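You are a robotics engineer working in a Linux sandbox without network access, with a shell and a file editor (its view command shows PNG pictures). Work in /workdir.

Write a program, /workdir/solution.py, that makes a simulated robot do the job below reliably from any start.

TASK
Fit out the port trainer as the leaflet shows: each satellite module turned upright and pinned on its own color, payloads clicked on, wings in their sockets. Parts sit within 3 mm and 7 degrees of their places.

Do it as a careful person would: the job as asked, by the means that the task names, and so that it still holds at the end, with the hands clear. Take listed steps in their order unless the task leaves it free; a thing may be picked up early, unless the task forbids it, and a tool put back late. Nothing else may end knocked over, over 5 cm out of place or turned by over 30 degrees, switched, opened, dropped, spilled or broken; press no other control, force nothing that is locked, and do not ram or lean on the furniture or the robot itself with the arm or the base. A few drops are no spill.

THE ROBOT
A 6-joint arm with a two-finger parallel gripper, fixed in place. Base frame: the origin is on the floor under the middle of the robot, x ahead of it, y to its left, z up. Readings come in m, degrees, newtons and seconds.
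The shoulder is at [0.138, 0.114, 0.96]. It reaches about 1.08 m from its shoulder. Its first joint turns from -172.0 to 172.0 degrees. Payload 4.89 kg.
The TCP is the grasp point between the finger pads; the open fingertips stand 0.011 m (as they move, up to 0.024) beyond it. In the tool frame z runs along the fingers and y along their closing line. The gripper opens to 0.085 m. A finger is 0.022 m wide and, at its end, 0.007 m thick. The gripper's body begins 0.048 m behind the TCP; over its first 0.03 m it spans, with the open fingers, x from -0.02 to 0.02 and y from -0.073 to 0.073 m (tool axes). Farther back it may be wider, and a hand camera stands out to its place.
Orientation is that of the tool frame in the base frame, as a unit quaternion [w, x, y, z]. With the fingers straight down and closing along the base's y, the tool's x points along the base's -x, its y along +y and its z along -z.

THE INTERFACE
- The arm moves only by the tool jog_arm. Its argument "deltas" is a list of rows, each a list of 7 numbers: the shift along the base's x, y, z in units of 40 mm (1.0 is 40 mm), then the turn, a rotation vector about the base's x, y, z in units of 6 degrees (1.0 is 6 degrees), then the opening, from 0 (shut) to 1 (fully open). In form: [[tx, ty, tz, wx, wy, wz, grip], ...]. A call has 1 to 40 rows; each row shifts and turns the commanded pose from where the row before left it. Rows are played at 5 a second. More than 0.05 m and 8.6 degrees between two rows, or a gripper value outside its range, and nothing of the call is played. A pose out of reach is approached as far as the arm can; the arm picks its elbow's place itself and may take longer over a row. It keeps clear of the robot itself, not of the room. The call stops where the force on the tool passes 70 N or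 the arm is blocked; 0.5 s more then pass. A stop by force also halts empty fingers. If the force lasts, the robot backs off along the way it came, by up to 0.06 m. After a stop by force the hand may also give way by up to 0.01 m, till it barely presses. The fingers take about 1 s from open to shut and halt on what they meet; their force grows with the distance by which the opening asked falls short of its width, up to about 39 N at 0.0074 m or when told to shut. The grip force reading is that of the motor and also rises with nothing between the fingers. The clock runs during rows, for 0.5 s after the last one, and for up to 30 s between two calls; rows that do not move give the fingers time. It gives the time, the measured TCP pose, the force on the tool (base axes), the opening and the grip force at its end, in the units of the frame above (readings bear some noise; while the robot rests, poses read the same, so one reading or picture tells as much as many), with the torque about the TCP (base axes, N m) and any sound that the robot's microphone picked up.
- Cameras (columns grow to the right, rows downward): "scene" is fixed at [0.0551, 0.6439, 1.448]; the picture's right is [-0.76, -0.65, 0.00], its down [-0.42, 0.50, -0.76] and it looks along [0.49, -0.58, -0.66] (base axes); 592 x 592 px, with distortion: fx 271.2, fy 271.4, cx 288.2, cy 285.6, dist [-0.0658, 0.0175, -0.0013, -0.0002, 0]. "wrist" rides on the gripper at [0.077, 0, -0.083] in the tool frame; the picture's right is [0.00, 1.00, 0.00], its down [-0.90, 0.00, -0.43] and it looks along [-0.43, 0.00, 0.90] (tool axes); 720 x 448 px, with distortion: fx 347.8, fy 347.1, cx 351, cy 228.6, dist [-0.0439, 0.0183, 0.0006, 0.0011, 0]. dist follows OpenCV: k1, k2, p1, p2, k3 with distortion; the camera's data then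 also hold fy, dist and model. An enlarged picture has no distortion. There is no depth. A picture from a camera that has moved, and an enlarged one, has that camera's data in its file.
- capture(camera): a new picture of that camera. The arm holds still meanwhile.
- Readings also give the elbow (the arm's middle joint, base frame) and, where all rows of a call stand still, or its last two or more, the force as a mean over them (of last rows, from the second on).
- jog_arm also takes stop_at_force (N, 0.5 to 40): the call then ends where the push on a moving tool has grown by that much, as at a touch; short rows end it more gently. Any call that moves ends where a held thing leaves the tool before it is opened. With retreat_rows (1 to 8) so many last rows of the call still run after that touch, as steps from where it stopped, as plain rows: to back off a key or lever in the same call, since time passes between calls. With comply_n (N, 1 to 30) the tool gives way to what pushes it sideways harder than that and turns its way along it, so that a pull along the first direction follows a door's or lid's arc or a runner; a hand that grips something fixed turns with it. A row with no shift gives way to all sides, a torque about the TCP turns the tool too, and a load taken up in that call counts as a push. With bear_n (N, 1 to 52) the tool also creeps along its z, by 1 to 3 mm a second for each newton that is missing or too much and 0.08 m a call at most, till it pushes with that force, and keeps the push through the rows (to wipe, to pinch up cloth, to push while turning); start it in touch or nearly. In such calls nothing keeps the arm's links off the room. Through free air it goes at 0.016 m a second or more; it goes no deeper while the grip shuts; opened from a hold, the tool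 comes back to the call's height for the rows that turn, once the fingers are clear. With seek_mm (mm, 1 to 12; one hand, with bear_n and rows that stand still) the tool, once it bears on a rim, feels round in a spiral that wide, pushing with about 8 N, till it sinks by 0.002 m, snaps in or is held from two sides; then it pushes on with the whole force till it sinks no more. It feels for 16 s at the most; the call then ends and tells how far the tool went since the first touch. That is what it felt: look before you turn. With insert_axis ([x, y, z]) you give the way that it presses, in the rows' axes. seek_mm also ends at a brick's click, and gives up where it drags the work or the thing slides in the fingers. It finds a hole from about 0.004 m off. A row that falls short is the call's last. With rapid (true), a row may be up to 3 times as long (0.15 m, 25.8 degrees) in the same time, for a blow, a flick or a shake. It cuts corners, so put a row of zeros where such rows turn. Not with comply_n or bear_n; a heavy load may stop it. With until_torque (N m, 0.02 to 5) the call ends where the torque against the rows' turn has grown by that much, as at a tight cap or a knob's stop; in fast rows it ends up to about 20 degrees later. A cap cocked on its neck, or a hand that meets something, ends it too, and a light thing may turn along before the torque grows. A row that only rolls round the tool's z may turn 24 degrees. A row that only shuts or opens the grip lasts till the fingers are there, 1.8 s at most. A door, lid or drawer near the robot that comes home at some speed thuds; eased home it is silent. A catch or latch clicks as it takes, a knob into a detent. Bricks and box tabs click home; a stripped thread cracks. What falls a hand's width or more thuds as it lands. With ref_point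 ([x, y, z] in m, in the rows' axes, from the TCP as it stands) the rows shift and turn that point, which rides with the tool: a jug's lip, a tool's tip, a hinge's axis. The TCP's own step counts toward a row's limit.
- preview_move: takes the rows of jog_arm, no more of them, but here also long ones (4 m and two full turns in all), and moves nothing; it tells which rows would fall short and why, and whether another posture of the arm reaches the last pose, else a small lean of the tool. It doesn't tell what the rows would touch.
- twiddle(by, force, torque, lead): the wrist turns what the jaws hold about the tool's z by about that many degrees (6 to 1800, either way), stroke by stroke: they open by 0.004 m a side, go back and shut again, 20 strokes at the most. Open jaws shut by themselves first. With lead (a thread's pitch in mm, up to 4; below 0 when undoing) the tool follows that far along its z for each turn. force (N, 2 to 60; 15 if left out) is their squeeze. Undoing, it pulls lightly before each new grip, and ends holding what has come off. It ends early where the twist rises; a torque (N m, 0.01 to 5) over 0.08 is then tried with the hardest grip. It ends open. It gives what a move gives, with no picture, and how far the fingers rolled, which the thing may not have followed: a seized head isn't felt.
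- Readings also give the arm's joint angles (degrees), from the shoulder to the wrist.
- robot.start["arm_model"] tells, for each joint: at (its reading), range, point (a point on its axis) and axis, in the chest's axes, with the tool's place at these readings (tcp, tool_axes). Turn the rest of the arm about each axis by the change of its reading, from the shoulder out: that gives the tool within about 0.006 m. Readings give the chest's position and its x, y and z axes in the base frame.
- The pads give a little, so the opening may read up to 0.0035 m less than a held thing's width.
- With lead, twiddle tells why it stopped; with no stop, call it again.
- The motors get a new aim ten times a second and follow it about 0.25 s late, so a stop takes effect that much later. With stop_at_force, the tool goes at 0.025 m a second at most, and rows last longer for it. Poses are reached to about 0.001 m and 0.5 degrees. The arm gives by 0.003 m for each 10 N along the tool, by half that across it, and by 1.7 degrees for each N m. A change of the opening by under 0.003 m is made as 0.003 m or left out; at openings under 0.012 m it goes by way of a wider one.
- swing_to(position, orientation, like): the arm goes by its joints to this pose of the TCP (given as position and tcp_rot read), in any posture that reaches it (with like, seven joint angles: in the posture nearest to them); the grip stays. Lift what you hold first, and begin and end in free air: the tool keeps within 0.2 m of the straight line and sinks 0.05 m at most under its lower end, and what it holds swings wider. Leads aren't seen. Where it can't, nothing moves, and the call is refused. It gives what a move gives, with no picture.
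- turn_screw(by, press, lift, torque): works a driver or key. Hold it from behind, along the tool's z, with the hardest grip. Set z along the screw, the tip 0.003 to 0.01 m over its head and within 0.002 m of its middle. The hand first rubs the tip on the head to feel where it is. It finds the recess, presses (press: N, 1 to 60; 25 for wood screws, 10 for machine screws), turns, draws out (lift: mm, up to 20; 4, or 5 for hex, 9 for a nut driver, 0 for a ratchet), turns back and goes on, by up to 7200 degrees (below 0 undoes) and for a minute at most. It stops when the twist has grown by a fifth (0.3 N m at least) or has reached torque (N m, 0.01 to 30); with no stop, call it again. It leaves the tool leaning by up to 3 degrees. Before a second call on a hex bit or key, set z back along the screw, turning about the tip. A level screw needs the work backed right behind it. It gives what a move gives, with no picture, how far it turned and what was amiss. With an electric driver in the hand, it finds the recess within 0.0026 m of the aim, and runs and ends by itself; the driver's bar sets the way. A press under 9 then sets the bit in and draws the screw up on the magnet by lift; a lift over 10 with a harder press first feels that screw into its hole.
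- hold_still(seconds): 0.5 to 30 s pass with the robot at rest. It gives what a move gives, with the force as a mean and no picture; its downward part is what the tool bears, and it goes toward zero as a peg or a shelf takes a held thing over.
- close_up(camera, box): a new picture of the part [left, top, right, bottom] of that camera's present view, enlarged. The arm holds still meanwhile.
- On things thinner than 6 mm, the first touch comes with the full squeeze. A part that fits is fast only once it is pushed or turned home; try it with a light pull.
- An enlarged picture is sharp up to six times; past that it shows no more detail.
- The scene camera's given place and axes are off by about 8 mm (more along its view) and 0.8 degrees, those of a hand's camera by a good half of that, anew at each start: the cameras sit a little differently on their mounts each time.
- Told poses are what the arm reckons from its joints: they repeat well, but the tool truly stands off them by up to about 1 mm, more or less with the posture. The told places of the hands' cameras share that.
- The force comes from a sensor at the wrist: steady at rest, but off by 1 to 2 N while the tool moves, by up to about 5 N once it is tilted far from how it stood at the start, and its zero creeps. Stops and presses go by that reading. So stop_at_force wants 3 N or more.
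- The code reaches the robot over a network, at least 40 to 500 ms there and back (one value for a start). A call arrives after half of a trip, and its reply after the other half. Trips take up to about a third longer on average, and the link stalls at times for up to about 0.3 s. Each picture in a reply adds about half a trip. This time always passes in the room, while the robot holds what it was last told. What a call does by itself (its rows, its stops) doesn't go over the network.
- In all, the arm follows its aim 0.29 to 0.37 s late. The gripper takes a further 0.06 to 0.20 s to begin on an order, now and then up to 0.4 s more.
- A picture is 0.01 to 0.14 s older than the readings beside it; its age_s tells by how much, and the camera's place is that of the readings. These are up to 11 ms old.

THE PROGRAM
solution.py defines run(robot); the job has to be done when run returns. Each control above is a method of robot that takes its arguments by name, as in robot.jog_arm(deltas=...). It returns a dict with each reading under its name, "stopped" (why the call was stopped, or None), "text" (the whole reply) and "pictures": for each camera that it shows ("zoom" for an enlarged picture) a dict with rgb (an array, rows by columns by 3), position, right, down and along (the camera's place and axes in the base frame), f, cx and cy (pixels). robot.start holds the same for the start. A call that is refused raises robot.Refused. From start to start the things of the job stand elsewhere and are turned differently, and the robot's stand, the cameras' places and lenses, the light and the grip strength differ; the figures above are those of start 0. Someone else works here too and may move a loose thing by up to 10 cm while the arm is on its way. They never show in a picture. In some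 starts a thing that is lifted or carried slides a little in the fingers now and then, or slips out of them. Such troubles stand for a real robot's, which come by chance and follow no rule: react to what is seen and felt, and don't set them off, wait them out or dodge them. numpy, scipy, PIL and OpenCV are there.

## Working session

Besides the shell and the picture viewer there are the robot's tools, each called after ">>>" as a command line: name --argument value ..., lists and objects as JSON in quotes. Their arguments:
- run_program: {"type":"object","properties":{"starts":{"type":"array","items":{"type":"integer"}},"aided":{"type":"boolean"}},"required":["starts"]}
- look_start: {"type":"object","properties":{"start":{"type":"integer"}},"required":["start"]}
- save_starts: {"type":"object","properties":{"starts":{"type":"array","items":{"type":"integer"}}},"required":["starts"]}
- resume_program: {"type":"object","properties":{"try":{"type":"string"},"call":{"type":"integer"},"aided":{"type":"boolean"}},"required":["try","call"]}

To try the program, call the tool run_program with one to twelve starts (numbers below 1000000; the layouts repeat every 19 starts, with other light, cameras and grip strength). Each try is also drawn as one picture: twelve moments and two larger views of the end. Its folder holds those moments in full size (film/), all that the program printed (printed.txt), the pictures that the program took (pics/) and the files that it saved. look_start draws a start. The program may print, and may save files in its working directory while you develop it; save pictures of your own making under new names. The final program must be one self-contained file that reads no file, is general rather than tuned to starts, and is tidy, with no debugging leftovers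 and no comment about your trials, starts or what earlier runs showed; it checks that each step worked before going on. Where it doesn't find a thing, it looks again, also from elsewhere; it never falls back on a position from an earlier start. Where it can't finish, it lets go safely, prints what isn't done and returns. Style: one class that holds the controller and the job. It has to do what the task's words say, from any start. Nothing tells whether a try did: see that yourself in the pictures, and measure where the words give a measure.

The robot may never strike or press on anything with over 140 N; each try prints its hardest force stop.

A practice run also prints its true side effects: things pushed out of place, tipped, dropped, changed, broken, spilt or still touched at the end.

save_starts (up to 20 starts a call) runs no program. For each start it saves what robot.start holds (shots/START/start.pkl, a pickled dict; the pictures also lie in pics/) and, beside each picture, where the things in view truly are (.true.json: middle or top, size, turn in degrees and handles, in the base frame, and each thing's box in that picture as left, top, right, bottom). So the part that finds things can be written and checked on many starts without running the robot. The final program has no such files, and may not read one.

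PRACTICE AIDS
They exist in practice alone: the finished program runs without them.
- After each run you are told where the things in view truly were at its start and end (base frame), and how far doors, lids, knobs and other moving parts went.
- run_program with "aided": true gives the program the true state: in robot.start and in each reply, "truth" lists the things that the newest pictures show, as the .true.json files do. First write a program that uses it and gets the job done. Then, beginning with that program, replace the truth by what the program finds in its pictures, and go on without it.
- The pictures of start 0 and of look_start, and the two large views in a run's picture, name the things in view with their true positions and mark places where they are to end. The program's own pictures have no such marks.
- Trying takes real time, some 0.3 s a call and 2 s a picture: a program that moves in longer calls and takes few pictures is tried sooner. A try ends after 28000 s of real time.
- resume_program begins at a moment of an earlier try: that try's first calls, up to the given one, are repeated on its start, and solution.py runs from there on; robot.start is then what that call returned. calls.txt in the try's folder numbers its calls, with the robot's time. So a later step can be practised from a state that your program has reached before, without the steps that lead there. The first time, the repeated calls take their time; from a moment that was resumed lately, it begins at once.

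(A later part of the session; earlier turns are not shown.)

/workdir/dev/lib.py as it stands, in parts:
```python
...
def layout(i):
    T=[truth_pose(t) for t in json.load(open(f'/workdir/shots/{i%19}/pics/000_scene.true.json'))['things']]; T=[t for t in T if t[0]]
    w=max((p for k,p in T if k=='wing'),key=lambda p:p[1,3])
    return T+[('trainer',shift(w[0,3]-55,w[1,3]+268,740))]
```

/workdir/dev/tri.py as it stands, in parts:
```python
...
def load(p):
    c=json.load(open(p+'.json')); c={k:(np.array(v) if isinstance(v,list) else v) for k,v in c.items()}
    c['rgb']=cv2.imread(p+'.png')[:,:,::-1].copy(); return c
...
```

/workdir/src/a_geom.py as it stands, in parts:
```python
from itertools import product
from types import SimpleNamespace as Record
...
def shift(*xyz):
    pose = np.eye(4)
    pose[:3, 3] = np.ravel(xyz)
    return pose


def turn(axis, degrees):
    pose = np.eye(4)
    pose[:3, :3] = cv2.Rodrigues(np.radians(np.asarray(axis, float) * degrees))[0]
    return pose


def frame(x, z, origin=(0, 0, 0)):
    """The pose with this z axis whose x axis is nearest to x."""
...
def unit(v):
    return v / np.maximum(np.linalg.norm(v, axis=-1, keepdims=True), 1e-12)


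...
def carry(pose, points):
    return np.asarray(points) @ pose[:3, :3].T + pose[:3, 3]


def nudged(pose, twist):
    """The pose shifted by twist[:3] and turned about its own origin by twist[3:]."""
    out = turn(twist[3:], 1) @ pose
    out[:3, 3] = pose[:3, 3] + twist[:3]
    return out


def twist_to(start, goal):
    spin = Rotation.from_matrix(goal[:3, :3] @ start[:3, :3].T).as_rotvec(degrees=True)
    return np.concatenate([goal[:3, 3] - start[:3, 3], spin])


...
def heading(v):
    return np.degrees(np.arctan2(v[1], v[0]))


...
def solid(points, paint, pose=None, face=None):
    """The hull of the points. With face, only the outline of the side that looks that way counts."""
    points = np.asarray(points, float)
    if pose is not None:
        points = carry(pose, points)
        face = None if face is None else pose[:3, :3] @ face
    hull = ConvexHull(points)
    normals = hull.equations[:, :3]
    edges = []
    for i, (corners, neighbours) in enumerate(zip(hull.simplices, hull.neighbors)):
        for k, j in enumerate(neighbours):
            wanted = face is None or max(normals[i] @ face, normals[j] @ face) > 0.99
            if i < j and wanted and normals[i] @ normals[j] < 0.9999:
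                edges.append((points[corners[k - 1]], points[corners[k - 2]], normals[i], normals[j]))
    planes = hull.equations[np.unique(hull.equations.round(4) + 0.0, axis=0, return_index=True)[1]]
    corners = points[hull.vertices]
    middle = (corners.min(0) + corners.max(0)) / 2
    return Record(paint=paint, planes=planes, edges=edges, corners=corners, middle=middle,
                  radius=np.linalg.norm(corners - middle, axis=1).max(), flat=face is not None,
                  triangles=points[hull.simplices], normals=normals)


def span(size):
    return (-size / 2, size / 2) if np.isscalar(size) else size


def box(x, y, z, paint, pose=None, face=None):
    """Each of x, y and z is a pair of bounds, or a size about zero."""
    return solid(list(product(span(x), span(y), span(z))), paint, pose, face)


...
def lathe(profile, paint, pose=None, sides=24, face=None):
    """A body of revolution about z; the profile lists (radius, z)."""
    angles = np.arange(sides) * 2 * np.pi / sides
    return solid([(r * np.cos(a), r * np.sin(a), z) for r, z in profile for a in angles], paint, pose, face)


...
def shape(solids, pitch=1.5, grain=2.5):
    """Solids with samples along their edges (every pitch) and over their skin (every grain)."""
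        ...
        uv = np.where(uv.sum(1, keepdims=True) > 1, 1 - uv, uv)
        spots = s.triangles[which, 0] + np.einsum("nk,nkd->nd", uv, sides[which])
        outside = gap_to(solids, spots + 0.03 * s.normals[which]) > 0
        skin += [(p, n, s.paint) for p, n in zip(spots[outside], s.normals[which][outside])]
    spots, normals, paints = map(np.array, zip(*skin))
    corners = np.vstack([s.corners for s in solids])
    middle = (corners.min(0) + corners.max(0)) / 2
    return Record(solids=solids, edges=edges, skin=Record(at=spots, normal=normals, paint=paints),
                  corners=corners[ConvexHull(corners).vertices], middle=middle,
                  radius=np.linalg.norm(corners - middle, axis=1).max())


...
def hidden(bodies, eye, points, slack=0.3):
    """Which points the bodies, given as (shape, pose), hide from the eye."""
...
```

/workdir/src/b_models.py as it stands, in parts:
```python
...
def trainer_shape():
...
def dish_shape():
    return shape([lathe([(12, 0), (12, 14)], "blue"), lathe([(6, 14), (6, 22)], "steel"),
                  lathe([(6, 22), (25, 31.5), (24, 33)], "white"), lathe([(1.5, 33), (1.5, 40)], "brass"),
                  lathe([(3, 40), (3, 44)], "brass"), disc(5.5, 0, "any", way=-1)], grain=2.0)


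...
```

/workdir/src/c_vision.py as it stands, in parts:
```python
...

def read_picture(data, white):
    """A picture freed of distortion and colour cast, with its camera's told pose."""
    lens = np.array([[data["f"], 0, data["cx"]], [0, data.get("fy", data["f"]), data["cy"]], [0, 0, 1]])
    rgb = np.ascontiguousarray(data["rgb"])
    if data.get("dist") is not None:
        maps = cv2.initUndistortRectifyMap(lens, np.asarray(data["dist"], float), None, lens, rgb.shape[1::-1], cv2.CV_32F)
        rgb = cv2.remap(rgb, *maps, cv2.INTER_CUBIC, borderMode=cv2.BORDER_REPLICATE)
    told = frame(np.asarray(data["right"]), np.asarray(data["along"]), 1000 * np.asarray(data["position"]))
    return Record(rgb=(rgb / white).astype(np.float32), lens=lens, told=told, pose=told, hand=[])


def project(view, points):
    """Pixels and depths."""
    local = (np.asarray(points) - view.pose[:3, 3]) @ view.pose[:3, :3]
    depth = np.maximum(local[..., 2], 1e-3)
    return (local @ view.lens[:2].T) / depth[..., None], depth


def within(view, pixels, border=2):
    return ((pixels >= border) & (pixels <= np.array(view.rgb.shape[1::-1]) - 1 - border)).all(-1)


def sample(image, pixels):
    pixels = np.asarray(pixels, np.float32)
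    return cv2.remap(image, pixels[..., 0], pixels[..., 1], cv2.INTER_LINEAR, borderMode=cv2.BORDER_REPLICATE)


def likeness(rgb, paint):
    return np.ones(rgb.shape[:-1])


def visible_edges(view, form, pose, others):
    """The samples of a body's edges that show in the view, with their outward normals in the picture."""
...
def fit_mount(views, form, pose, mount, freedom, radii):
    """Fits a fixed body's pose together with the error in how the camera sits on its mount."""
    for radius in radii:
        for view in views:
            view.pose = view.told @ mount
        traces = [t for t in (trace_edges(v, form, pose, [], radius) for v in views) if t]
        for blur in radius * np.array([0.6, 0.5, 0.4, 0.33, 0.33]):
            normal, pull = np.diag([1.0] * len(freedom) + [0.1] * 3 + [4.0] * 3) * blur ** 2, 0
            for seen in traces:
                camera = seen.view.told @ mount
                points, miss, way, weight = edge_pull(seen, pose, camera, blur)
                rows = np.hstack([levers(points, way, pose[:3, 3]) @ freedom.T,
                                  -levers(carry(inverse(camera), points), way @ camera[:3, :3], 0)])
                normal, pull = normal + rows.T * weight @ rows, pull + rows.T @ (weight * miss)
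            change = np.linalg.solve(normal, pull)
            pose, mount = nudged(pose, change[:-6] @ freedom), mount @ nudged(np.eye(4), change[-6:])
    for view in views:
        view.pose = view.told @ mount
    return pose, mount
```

View /workdir/pics/m1.png

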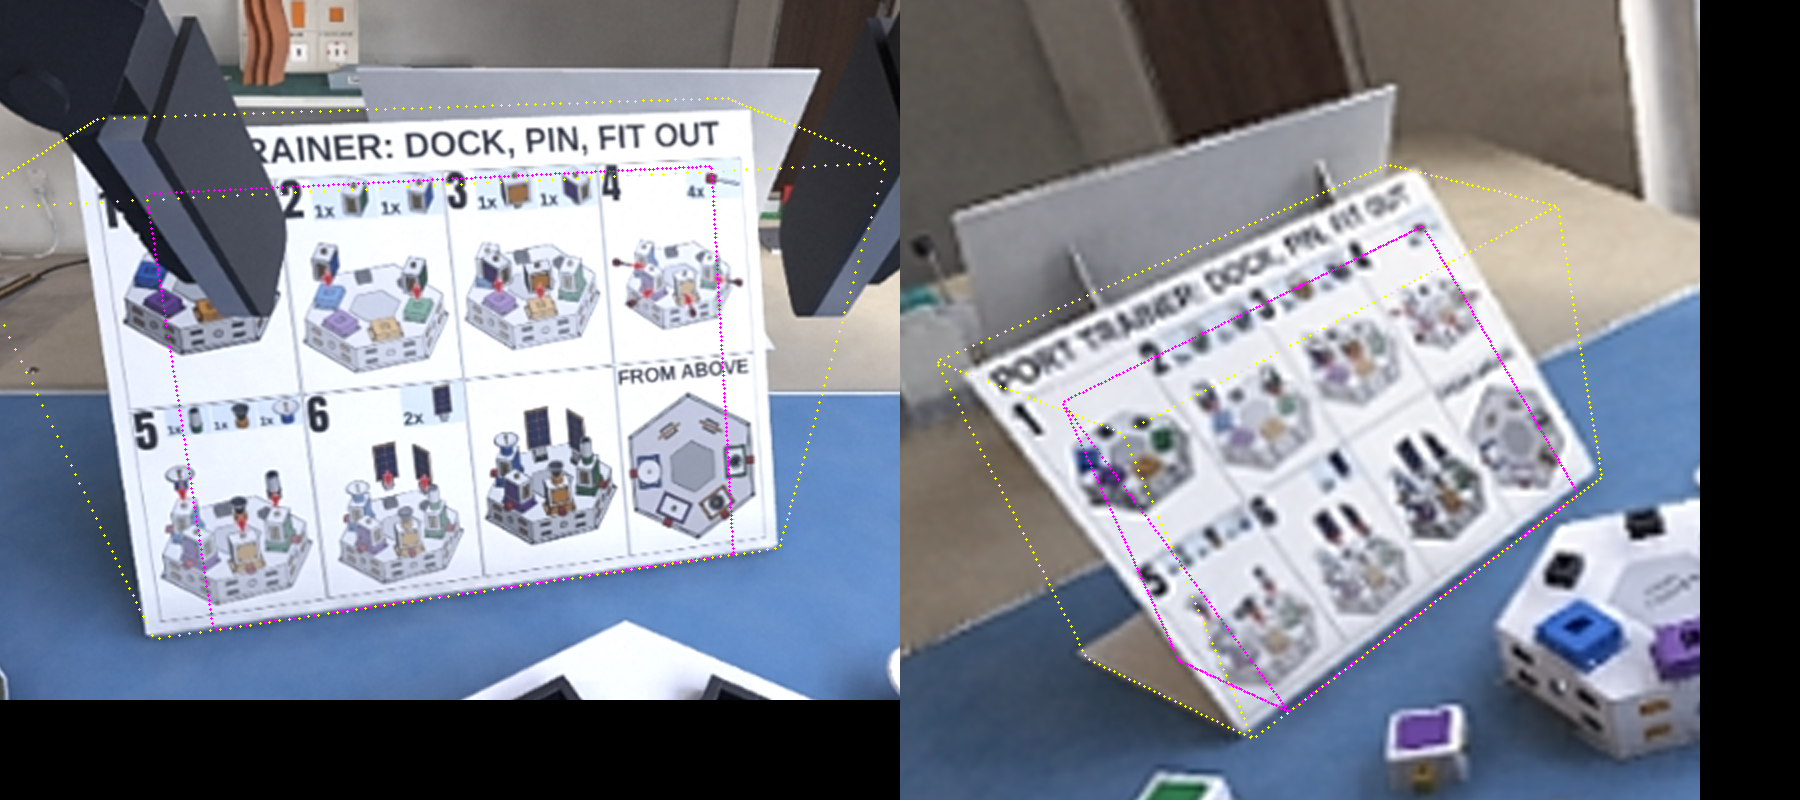

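View /workdir/pics/m2.png

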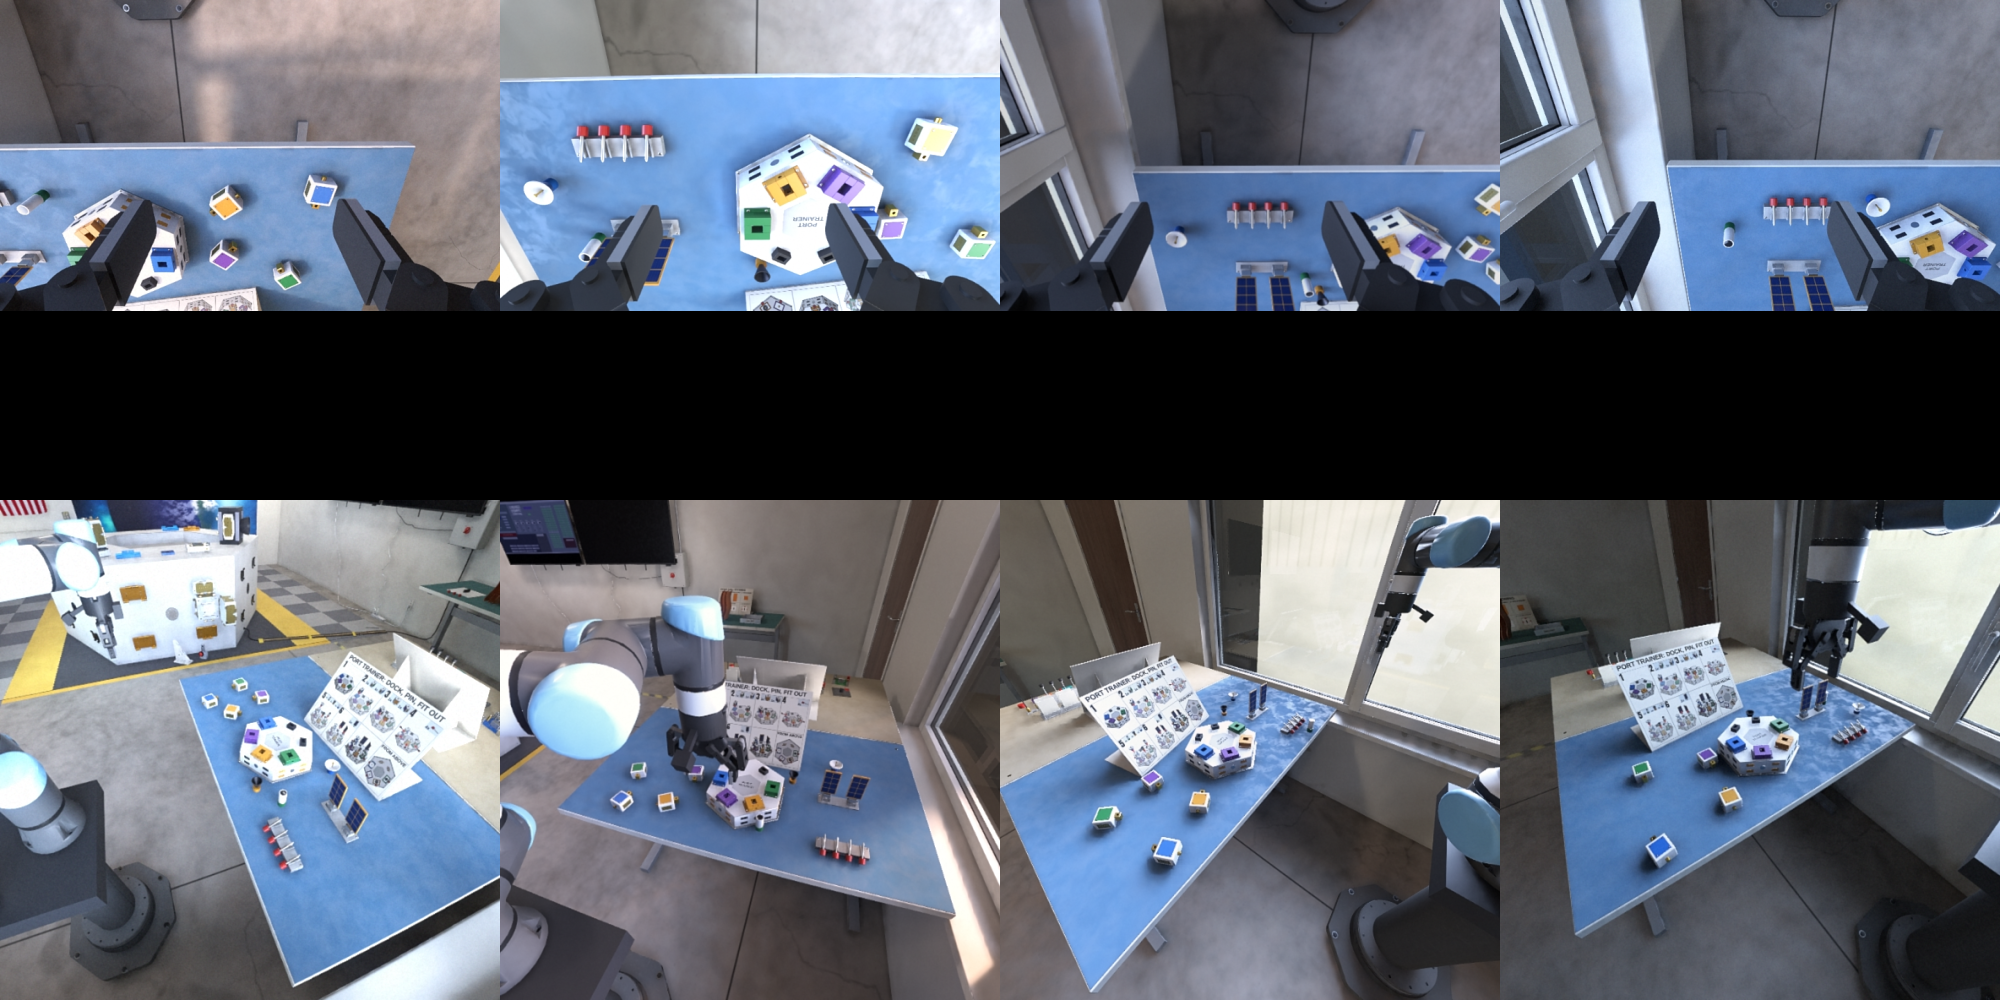

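```bash
cd /workdir; python3 - <<'EOF'
s=open('src/c_vision.py').read()
s=s.replace('''    return Record(rgb=(rgb / white).astype(np.float32), lens=lens, told=told, pose=told, hand=[])
''','''    return Record(rgb=np.minimum(rgb / white, 255).astype(np.float32), lens=lens, told=told, pose=told, hand=[], maps={})


def colour_cast(rgb):
    """The colour of white, judged from the blue mat of the bench."""
    rgb = np.asarray(rgb, np.float32)
    hue, saturation, value = cv2.split(cv2.cvtColor(rgb, cv2.COLOR_RGB2HSV))
    mat = (abs(hue - 212) < 16) & (abs(saturation - 0.47) < 0.19) & (value > 70) & (value < 250)
    if mat.mean() < 0.01:
        return np.ones(3)
    white = np.median(rgb[mat] / value[mat][:, None], axis=0) / MAT_COLOUR
    return white / white.max()
''')
s=s.replace('''def read_picture(''','''MAT_COLOUR = np.array([0.58, 0.78, 1.0])
ON_A_SURFACE = np.diag([10, 10, 0.7, 0.3, 0.3, 15.0])
ANYHOW = np.diag([10, 10, 10, 15, 15, 15.0])


def read_picture(''')
s=s.replace('''def likeness(rgb, paint):
    return np.ones(rgb.shape[:-1])
''','''def ramp(value, zero, one):
    return np.clip((value - zero) / (one - zero), 0, 1)


def likeness(rgb, paint):
    """How well each colour suits a paint, from 0 to 1."""
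    hue, saturation, value = cv2.split(cv2.cvtColor(np.asarray(rgb, np.float32), cv2.COLOR_RGB2HSV))
    saturation = saturation * (1 + 0.5 * ramp(rgb.min(-1), 140, 200) * ramp(value, 240, 255))
    if paint == "any":
        return np.ones_like(hue)
    if paint == "white":
        return ramp(saturation, 0.30, 0.18) * ramp(value, 70, 115)
    if paint == "steel":
        return ramp(saturation, 0.34, 0.22) * ramp(value, 45, 75)
    if paint == "black":
        return ramp(value, 115, 80) * ramp(saturation * value, 34, 20)
    centre, width, pale, full = {"red": (355, 14, 0.25, 0.40), "gold": (40, 20, 0.24, 0.40), "brass": (65, 50, 0.08, 0.18),
                                 "green": (145, 35, 0.16, 0.30), "blue": (212, 18, 0.20, 0.34),
                                 "navy": (224, 10, 0.50, 0.62), "purple": (275, 25, 0.20, 0.32)}[paint]
    return ramp(abs((hue - centre + 180) % 360 - 180), width + 10, width) * ramp(saturation, pale, full) * ramp(value, 15, 35)


def paint_map(view, paint):
    if paint not in view.maps:
        view.maps[paint] = likeness(cv2.GaussianBlur(view.rgb, (0, 0), 0.8), paint)
    return view.maps[paint]
''')
s+='''

def visible_skin(view, form, pose):
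    """The skin samples that a body alone would show, each weighted by how squarely it faces the camera."""
    points = carry(pose, form.skin.at)
    facing = (unit(view.pose[:3, 3] - points) * (form.skin.normal @ pose[:3, :3].T)).sum(1)
    index = np.flatnonzero((facing > 0.1) & (form.skin.paint != "any"))
    index = index[~hidden([(form, pose)], view.pose[:3, 3], points[index])]
    return points[index], facing[index], form.skin.paint[index]


def share_shown(view, form, pose, others):
    points, facing, _ = visible_skin(view, form, pose)
    shown = within(view, project(view, points)[0]) & ~hidden(others + view.hand, view.pose[:3, 3], points)
    return facing[shown].sum() / max(facing.sum(), 1e-9)


def resemblance(view, form, pose, others, slides=((0, 0),)):
    """How well a body's paints show within its outlines and end there, for each slide (pixels) of its image."""
    points, facing, paints = visible_skin(view, form, pose)
    pixels, depth = project(view, points)
    shown = within(view, pixels) & ~hidden(others + view.hand, view.pose[:3, 3], points)
    slides = np.asarray(slides)[:, None]
    if shown.sum() < 10:
        return np.zeros(len(slides))
    seen = visible_edges(view, form, pose, others)
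    step = seen.normal * max(1.8 * view.lens[0, 0] / np.median(depth), 1.8)
    score, total = 0, 0
    for paint in set(paints[shown]):
        chart, area, rim = paint_map(view, paint), shown & (paints == paint), seen.outline & (seen.paint == paint)
        filled = sample(chart, pixels[area] + slides) @ facing[area] / facing[area].sum()
        spilt = sample(chart, (seen.pixels + step)[rim] + slides).mean(1) if rim.any() else 0.5
        weight = np.sqrt(facing[area].sum()) * (0.4 if paint in ("steel", "brass") else 1)
        score, total = score + weight * np.sqrt(0.02 + filled * (1 - 0.85 * spilt)), total + weight
    return (score / total) ** 2


def blobs(view, paint, known):
    """The middles (pixels) and areas of the patches of a paint that the known bodies do not explain."""
    explained = np.zeros(view.rgb.shape[:2], np.uint8)
    for form, pose in known + view.hand:
        for s in form.solids:
            pixels, depth = project(view, carry(pose, s.corners))
            if (s.paint == paint or len(form.solids) == 1) and depth.min() > 10:
                cv2.fillConvexPoly(explained, cv2.convexHull(pixels.round().astype(np.int32)), 1)
    patches = cv2.morphologyEx((paint_map(view, paint) > 0.5).astype(np.uint8), cv2.MORPH_OPEN, np.ones((3, 3)))
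    if paint == "navy":
        patches = cv2.morphologyEx(patches, cv2.MORPH_CLOSE, np.ones((9, 9)))
    patches &= 1 - cv2.dilate(explained, np.ones((5, 5)))
    _, _, stats, middles = cv2.connectedComponentsWithStats(patches, connectivity=4)
    return list(zip(middles[1:], stats[1:, cv2.CC_STAT_AREA]))


def ray_at_height(view, pixel, height):
    ray = view.pose[:3, :3] @ np.linalg.solve(view.lens, [*pixel, 1])
    return view.pose[:3, 3] + ray * (height - view.pose[2, 3]) / min(ray[2], -1e-3)


def guess_poses(view, form, paints, rests, known, plausible):
    """Poses in which a body would account for a patch of one of its paints, the likeliest first.

    The rests are poses at the right height; plausible tells whether one of them can be at a place.
    """
    guesses = []
    slides = np.array(list(product((0, -1, 1, -2, 2), repeat=2)), float)
    for paint in paints:
        for (pixel, area), rest in product(blobs(view, paint, known), rests):
            middle = carry(rest, form.middle)
            place = ray_at_height(view, pixel, middle[2])
            pose, scale = shift(place - middle) @ rest, view.lens[0, 0] / project(view, place)[1]
            size = area / (scale * form.grain) ** 2
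            if not 0.015 < size / (form.skin.paint == paint).sum() < 0.9 or not plausible(pose):
                continue
            points, facing, kinds = visible_skin(view, form, pose)
            facing = facing * (kinds == paint)
            if not 0.3 * facing.sum() < size < 2 * facing.sum():
                continue
            middle = facing @ points / facing.sum()
            pose = shift(ray_at_height(view, pixel, middle[2]) - middle) @ pose
            spread = slides * scale * np.clip(form.radius / 15, 1.5, 8)
            scores = resemblance(view, form, pose, [], spread)
            change = ray_at_height(view, pixel + spread[scores.argmax()], middle[2]) - ray_at_height(view, pixel, middle[2])
            guesses.append((scores.max(), shift(change) @ pose))
    return sorted(guesses, key=lambda guess: -guess[0])
'''
s=s.replace("* blur ** 2, 0\n","* blur ** 2, np.zeros(len(freedom) + 6)\n")
open('src/c_vision.py','w').write(s)
s=open('src/a_geom.py').read()
s=s.replace("corners=corners[ConvexHull(corners).vertices], middle=middle,","corners=corners[ConvexHull(corners).vertices], middle=middle, grain=grain,").replace(" flat=face is not None,","")
s=s.replace("from itertools import product","from functools import lru_cache\nfrom itertools import product")
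open('src/a_geom.py','w').write(s)
s=open('src/b_models.py').read()
s=s.replace('lathe([(12, 0), (12, 14)], "blue")','lathe([(12, 0), (12, 14)], "navy")')
s+='''

def leaflet_shape():
    return shape([solid([(x, y, z) for y in (-210, 210) for x, z in ((-96, 2), (90, 265), (96, 2))], "white")], 5.0, 14.0)


def resting(form, attitudes, step):
    """Each attitude at every step of heading, set down on the plane z = 0."""
    poses = []
    for attitude, headings in attitudes:
        lowered = shift(0, 0, -carry(attitude, form.corners)[:, 2].min()) @ attitude
        poses += [turn(Z, yaw) @ lowered for yaw in range(0, headings, step)]
    return poses
'''
open('src/b_models.py','w').write(s)
EOF
cat > src/d_arm.py <<'EOF'


# ---------------------------------------------------------------- the arm and the hand

SHOULDER = np.array([60.0, 0, 960])
UPPER_ARM, FOREARM, SIDE_STEP, WRIST_LINK, TOOL_LENGTH = 425, 392, 134, 100, 242
JOINT_RANGE = np.array([[-165, 165], [-90, 108], [14, 160], [-60, 265], [20, 160], [-168, 168]])
FULL_OPENING = 85
CAMERA = frame(Y, np.array([-0.431, 0, 0.902]), (77, 0, -83))
DOWN = frame(-X, -Z)


def arm_at(joints):
    """The tool's pose at these joint angles, and points along the core of the forearm and wrist."""
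    base, shoulder, elbow, pitch, swivel, roll = joints
    bend = shift(SHOULDER) @ turn(Z, base) @ turn(Y, shoulder) @ shift(0, 0, UPPER_ARM) @ turn(Y, elbow)
    wrist = bend @ shift(0, SIDE_STEP, FOREARM) @ turn(Y, -pitch)
    tool = wrist @ shift(WRIST_LINK, 0, 0) @ turn(X, 90 - swivel) @ DOWN @ turn(Z, roll) @ shift(0, 0, TOOL_LENGTH)
    core = [carry(bend, np.outer(np.linspace(0, FOREARM, 12), Z)), carry(wrist, np.outer(range(-150, 1, 25), Y)),
            carry(wrist, np.outer(range(-20, 101, 20), X)), carry(tool, np.outer(range(-265, -200, 20), Z))]
    return tool, np.vstack(core)


def joints_for(tool):
    """The joint angles that give this pose in the elbow-up posture, or None."""
    wrist = tool[:3, 3] - TOOL_LENGTH * tool[:3, 2] - SHOULDER
    base = heading(wrist) - np.degrees(np.arcsin(SIDE_STEP / max(np.hypot(*wrist[:2]), SIDE_STEP)))
    plane = turn(Z, base)[:3, :3]
    wrist, x, z = wrist @ plane, tool[:3, 0] @ plane, tool[:3, 2] @ plane
    link = unit(np.array([-z[2], 0, z[0]]))
    out, _, up = wrist - WRIST_LINK * link
    cosine = (out ** 2 + up ** 2 - UPPER_ARM ** 2 - FOREARM ** 2) / (2 * UPPER_ARM * FOREARM)
    elbow = np.arccos(min(max(cosine, -1), 1))
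    shoulder = np.arctan2(out, up) - np.arctan2(FOREARM * np.sin(elbow), UPPER_ARM + FOREARM * cosine)
    pitch = shoulder + elbow - np.arctan2(-link[2], link[0])
    roll = np.arctan2(link @ (tool[:3, 1] @ plane), -link @ x)
    joints = np.array([base, *np.degrees([shoulder, elbow, pitch, np.arccos(min(max(z[1], -1), 1)), roll])])
    return joints if ((JOINT_RANGE[:, 0] <= joints) & (joints <= JOINT_RANGE[:, 1])).all() else None


def fingertip(opening):
    """How far the fingertips stand beyond the TCP."""
    return np.sqrt(57.15 ** 2 - (opening / 2 - 5.2) ** 2) - 32.4


@lru_cache(maxsize=None)
def hand_shape(opening):
    tip, half = fingertip(opening), opening / 2

    def link(width, side, *pivots):
        ring = [(7 * np.cos(a), 7 * np.sin(a)) for a in np.radians(range(0, 360, 45))]
        return solid([(x, side * (y + dy), z + dz) for x in span(width) for y, z in pivots for dy, dz in ring], "black")

    solids = [lathe([(38, -205), (38, -98)], "black", sides=12), box((-56, -30), 28, (-121, -82), "black"),
              solid([(x, y * side, z) for x in (-16, 16) for side in (-1, 1) for y, z in ((20, -48), (43, -85), (38, -98))], "black"),
              box(28, 28, (-30, -1), "black", CAMERA), box(12, (0, 55), (-22, -8), "black", CAMERA)]
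    for side in (-1, 1):
        knuckle, outer_knuckle = (half + 7.5, tip - 44.5), (half + 26, tip - 51)
        pad = [(x * way, side * y, z) for way in (-1, 1) for y in (half, half + 7)
               for x, z in ((11, tip - 37.5), (11, tip - 1), (10, tip))]
        solids += [solid(pad, "black"), box(15, (side * (half + 7), side * (half + 14.5)), (tip - 48, tip - 6), "black"),
                   link(38, side, knuckle, (12.7, -77)), link(28, side, knuckle, outer_knuckle),
                   link(28, side, outer_knuckle, (57 + 0.11 * opening, -65 - 0.27 * opening))]
    form = shape(solids, 5.0, 7.0)
    form.probes = np.vstack([form.skin.at, form.edges.at] + [s.corners for s in solids])
    form.allowance = 3 * ramp(form.probes[:, 2], tip - 15, tip - 60)
    return form
EOF
cat > src/e_job.py <<'EOF'


# ---------------------------------------------------------------- the job

class Fitter:
    def __init__(self, robot):
        self.robot = robot
        self.note(robot.start)
        self.aim = self.tool
        self.opening = FULL_OPENING
        self.mount = np.eye(4)
        self.white = np.ones(3)

    def note(self, reply):
        w, x, y, z = reply["tcp_rot"]
        self.tool = shift(1000 * np.array(reply["position"]))
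        self.tool[:3, :3] = Rotation.from_quat([x, y, z, w]).as_matrix()
        self.width = 1000 * reply["gripper_width"]

    def play(self, poses):
        while poses:
            batch, poses = poses[:40], poses[40:]
            rows = [[*map(float, twist_to(a, b) / [40, 40, 40, 6, 6, 6]), self.opening / FULL_OPENING] for a, b in zip([self.aim] + batch, batch)]
            self.note(self.robot.jog_arm(deltas=rows))
            self.aim = batch[-1]

    def glide(self, goal):
        twist = twist_to(self.aim, goal)
        count = int(max(np.linalg.norm(twist[:3]) / 45, np.linalg.norm(twist[3:]) / 8)) + 1
        self.play([nudged(self.aim, twist * (k + 1) / count) for k in range(count)])

    def look(self, target, distance, yaw, tilt):
        attitude = turn(Z, yaw) @ turn(Y, -tilt) @ DOWN
        tool = shift(target - carry(attitude @ CAMERA, distance * Z)) @ attitude
        print(joints_for(tool))
        self.glide(tool)
        data = self.robot.capture(camera="wrist")["pictures"]["wrist"]
        self.white = colour_cast(data["rgb"])
        view = read_picture(data, self.white)
        view.hand = [(hand_shape(85), self.tool)]
        LOG.append(self.tool)
        return view

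    def run(self):
        form = trainer_shape()
        rests = [shift(0, 0, 740) @ r for r in resting(form, [(np.eye(4), 360)], 10)]
        guesses = []
        for data in self.robot.start["pictures"].values():
            view = read_picture(data, colour_cast(data["rgb"]))
            guesses += [g for g in guess_poses(view, form, ("purple", "green", "gold"), rests, [], lambda p: 300 < p[0, 3] and np.hypot(*p[:2, 3]) < 1100)[:1] if share_shown(view, form, g[1], []) > 0.7]
        score, pose = max(guesses, key=lambda g: g[0])
        print(score, pose)
        c = pose[:3, 3]
        self.look(c + [0, 0, 55], 380, 0, 0)
        for yaw, tilt, d in ((-90, 15, 260), (0, 25, 230), (90, 15, 260), (0, -15, 260)):
            self.look(c + [0, 0, 55], d, yaw, tilt)
        for y in (450, 230, -230, -420):
            self.look(c + [30, y, 0], 430, 0, 0)
        import pickle
        pickle.dump(LOG, open("tools.pkl", "wb"))

LOG = []
def run(robot):
    Fitter(robot).run()
EOF
cat > /tmp/a.py <<'EOF'
exec(open('/workdir/dev/lib.py').read())
q=np.array([-34.4,-8.4,112.2,103.8,90,-34.4]); print(arm_at(q)[0], joints_for(arm_at(q)[0]))
q=np.array([-13.8,29,85.8,126.3,106.5,54.6]); print(arm_at(q)[0][:3,3], Rotation.from_matrix(arm_at(q)[0][:3,:3]).as_quat(), joints_for(arm_at(q)[0]))
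t=time.time(); h=hand_shape(50); print(len(h.probes),time.time()-t)
form=trainer_shape()
rests = [shift(0, 0, 740) @ r for r in resting(form, [(np.eye(4), 360)], 10)]
for i in range(39):
    s=pickle.load(open(f'shots/{i}/start.pkl','rb')); T=layout(i)[-1][1]; t=time.time(); print(i,end=' ')
    for data in s['pictures'].values():
        view = read_picture(data, colour_cast(data["rgb"]))
        g=guess_poses(view, form, ("purple", "green", "gold"), rests, [], lambda p: 300 < p[0, 3] and np.hypot(*p[:2, 3]) < 1100)
        if g: print(round(g[0][0],2),twist_to(T,g[0][1])[[0,1,5]].round(),round(share_shown(view,form,g[0][1],[]),2),end=' | ')
        else: print('none',end=' | ')
    print(round(time.time()-t,1))
EOF
export OMP_NUM_THREADS=1 OPENBLAS_NUM_THREADS=1; python3 /tmp/a.py
```

```text
[[  -1.     -0.     -0.    481.1 ]
 [   0.      1.      0.   -125.93]
 [   0.      0.     -1.   1044.94]
 [   0.      0.      0.      1.  ]] [-34.4  -8.4 112.2 103.8  90.  -34.4]
[ 761.33 -105.06  959.85] [ 0.57  0.81 -0.1   0.14] [-13.8  29.   85.8 126.3 106.5  54.6]
3481 0.024643659591674805
0 0.78 [6. 2. 0.] 1.0 | 0.58 [-1. -1.  0.] 1.0 | 5.2
1 0.71 [20. 19.  0.] 1.0 | 0.46 [-12.   7.   0.] 1.0 | 4.6
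2 0.8 [  5. -15.   0.] 1.0 | 0.76 [-1.  8.  0.] 1.0 | 6.1
3 0.73 [-3. -3.  0.] 1.0 | 0.33 [-5. 15.  0.] 0.86 | 4.6
4 0.76 [-3.  5.  0.] 1.0 | 0.33 [13.  6.  0.] 0.93 | 4.3
5 0.75 [-6.  1.  0.] 1.0 | 0.47 [-7.  4.  0.] 1.0 | 3.9
6 0.76 [6. 8. 0.] 1.0 | 0.71 [7. 2. 0.] 1.0 | 5.6
7 0.7 [-12.   6.   0.] 1.0 | 0.69 [2. 3. 0.] 1.0 | 3.6
8 0.75 [14.  7.  0.] 1.0 | 0.49 [-2. -1.  0.] 1.0 | 4.1
9 0.28 [-1. 12. 20.] 1.0 | 0.67 [-2.  3.  0.] 1.0 | 4.6
10 0.8 [14. -8.  0.] 1.0 | 0.66 [ 1. -8.  0.] 1.0 | 6.4
11 0.68 [-12. -18.   0.] 1.0 | 0.3 [-11.  -1.   0.] 0.96 | 3.8
12 0.72 [-9. -2.  0.] 1.0 | 0.48 [-5. -2.  0.] 1.0 | 4.2
13 0.82 [-6.  2.  0.] 1.0 | 0.76 [ 5. -8.  0.] 1.0 | 4.7
14 0.65 [-2.  1.  0.] 1.0 | 0.54 [ -9. -16.   0.] 1.0 | 3.9
15 0.76 [-9. -4.  0.] 1.0 | 0.73 [ 2. -6.  0.] 0.92 | 6.9
16 0.65 [  4. -11.   0.] 1.0 | 0.68 [ 1. -2.  0.] 1.0 | 5.0
17 0.79 [3. 0. 0.] 1.0 | 0.67 [5. 2. 0.] 0.84 | 4.7
18 0.84 [-3. -8.  0.] 1.0 | 0.78 [ 7. -2.  0.] 0.94 | 4.8
19 0.58 [ 24. -12.   0.] 1.0 | 0.67 [-3.  3.  0.] 1.0 | 4.7
20 0.72 [11.  7.  0.] 1.0 | 0.58 [-5.  2.  0.] 1.0 | 5.0
21 0.68 [14. -0.  0.] 1.0 | 0.39 [-17. -11.   0.] 1.0 | 4.0
22 0.73 [ 3. -4.  0.] 1.0 | 0.63 [-3. -2.  0.] 1.0 | 5.3
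23 0.76 [7. 7. 0.] 1.0 | 0.69 [0. 2. 0.] 1.0 | 4.2
24 0.61 [-6. -8.  0.] 1.0 | 0.72 [-3.  0.  0.] 1.0 | 5.6
25 0.8 [-7. 10.  0.] 1.0 | 0.71 [4. 2. 0.] 1.0 | 5.7
26 0.64 [-18.  13.   0.] 1.0 | 0.67 [-3.  3.  0.] 1.0 | 4.1
27 0.82 [5. 6. 0.] 1.0 | 0.48 [-6. -2.  0.] 1.0 | 3.7
28 0.73 [15.  3.  0.] 1.0 | 0.71 [-3.  4.  0.] 1.0 | 4.4
29 0.66 [ 7. 16.  0.] 1.0 | 0.43 [ 5. -0.  0.] 1.0 | 4.6
30 0.77 [-6.  6.  0.] 1.0 | 0.77 [-5.  7.  0.] 1.0 | 5.8
31 0.63 [ 19. -23.   0.] 1.0 | 0.65 [-8.  0.  0.] 1.0 | 4.4
32 0.76 [ 9. -7.  0.] 1.0 | 0.83 [-7.  6.  0.] 0.77 | 4.1
33 0.72 [-11.   2.   0.] 1.0 | 0.39 [-3. -8.  0.] 0.99 | 3.9
34 0.77 [ 3. -8.  0.] 1.0 | 0.78 [0. 3. 0.] 1.0 | 5.2
35 0.74 [12. -3.  0.] 1.0 | 0.7 [2. 0. 0.] 1.0 | 4.8
36 0.72 [-2. 10.  0.] 1.0 | 0.53 [-0. -3.  0.] 1.0 | 4.1
37 0.72 [  4. -12.   0.] 1.0 | 0.75 [-1.  2.  0.] 1.0 | 4.8
38 0.65 [-15.   1.   0.] 1.0 | 0.41 [ 2. -4.  0.] 1.0 | 4.3
```

```bash
cd /workdir; cat src/[a-e]_*.py > solution.py
```

```text
(no output)
```

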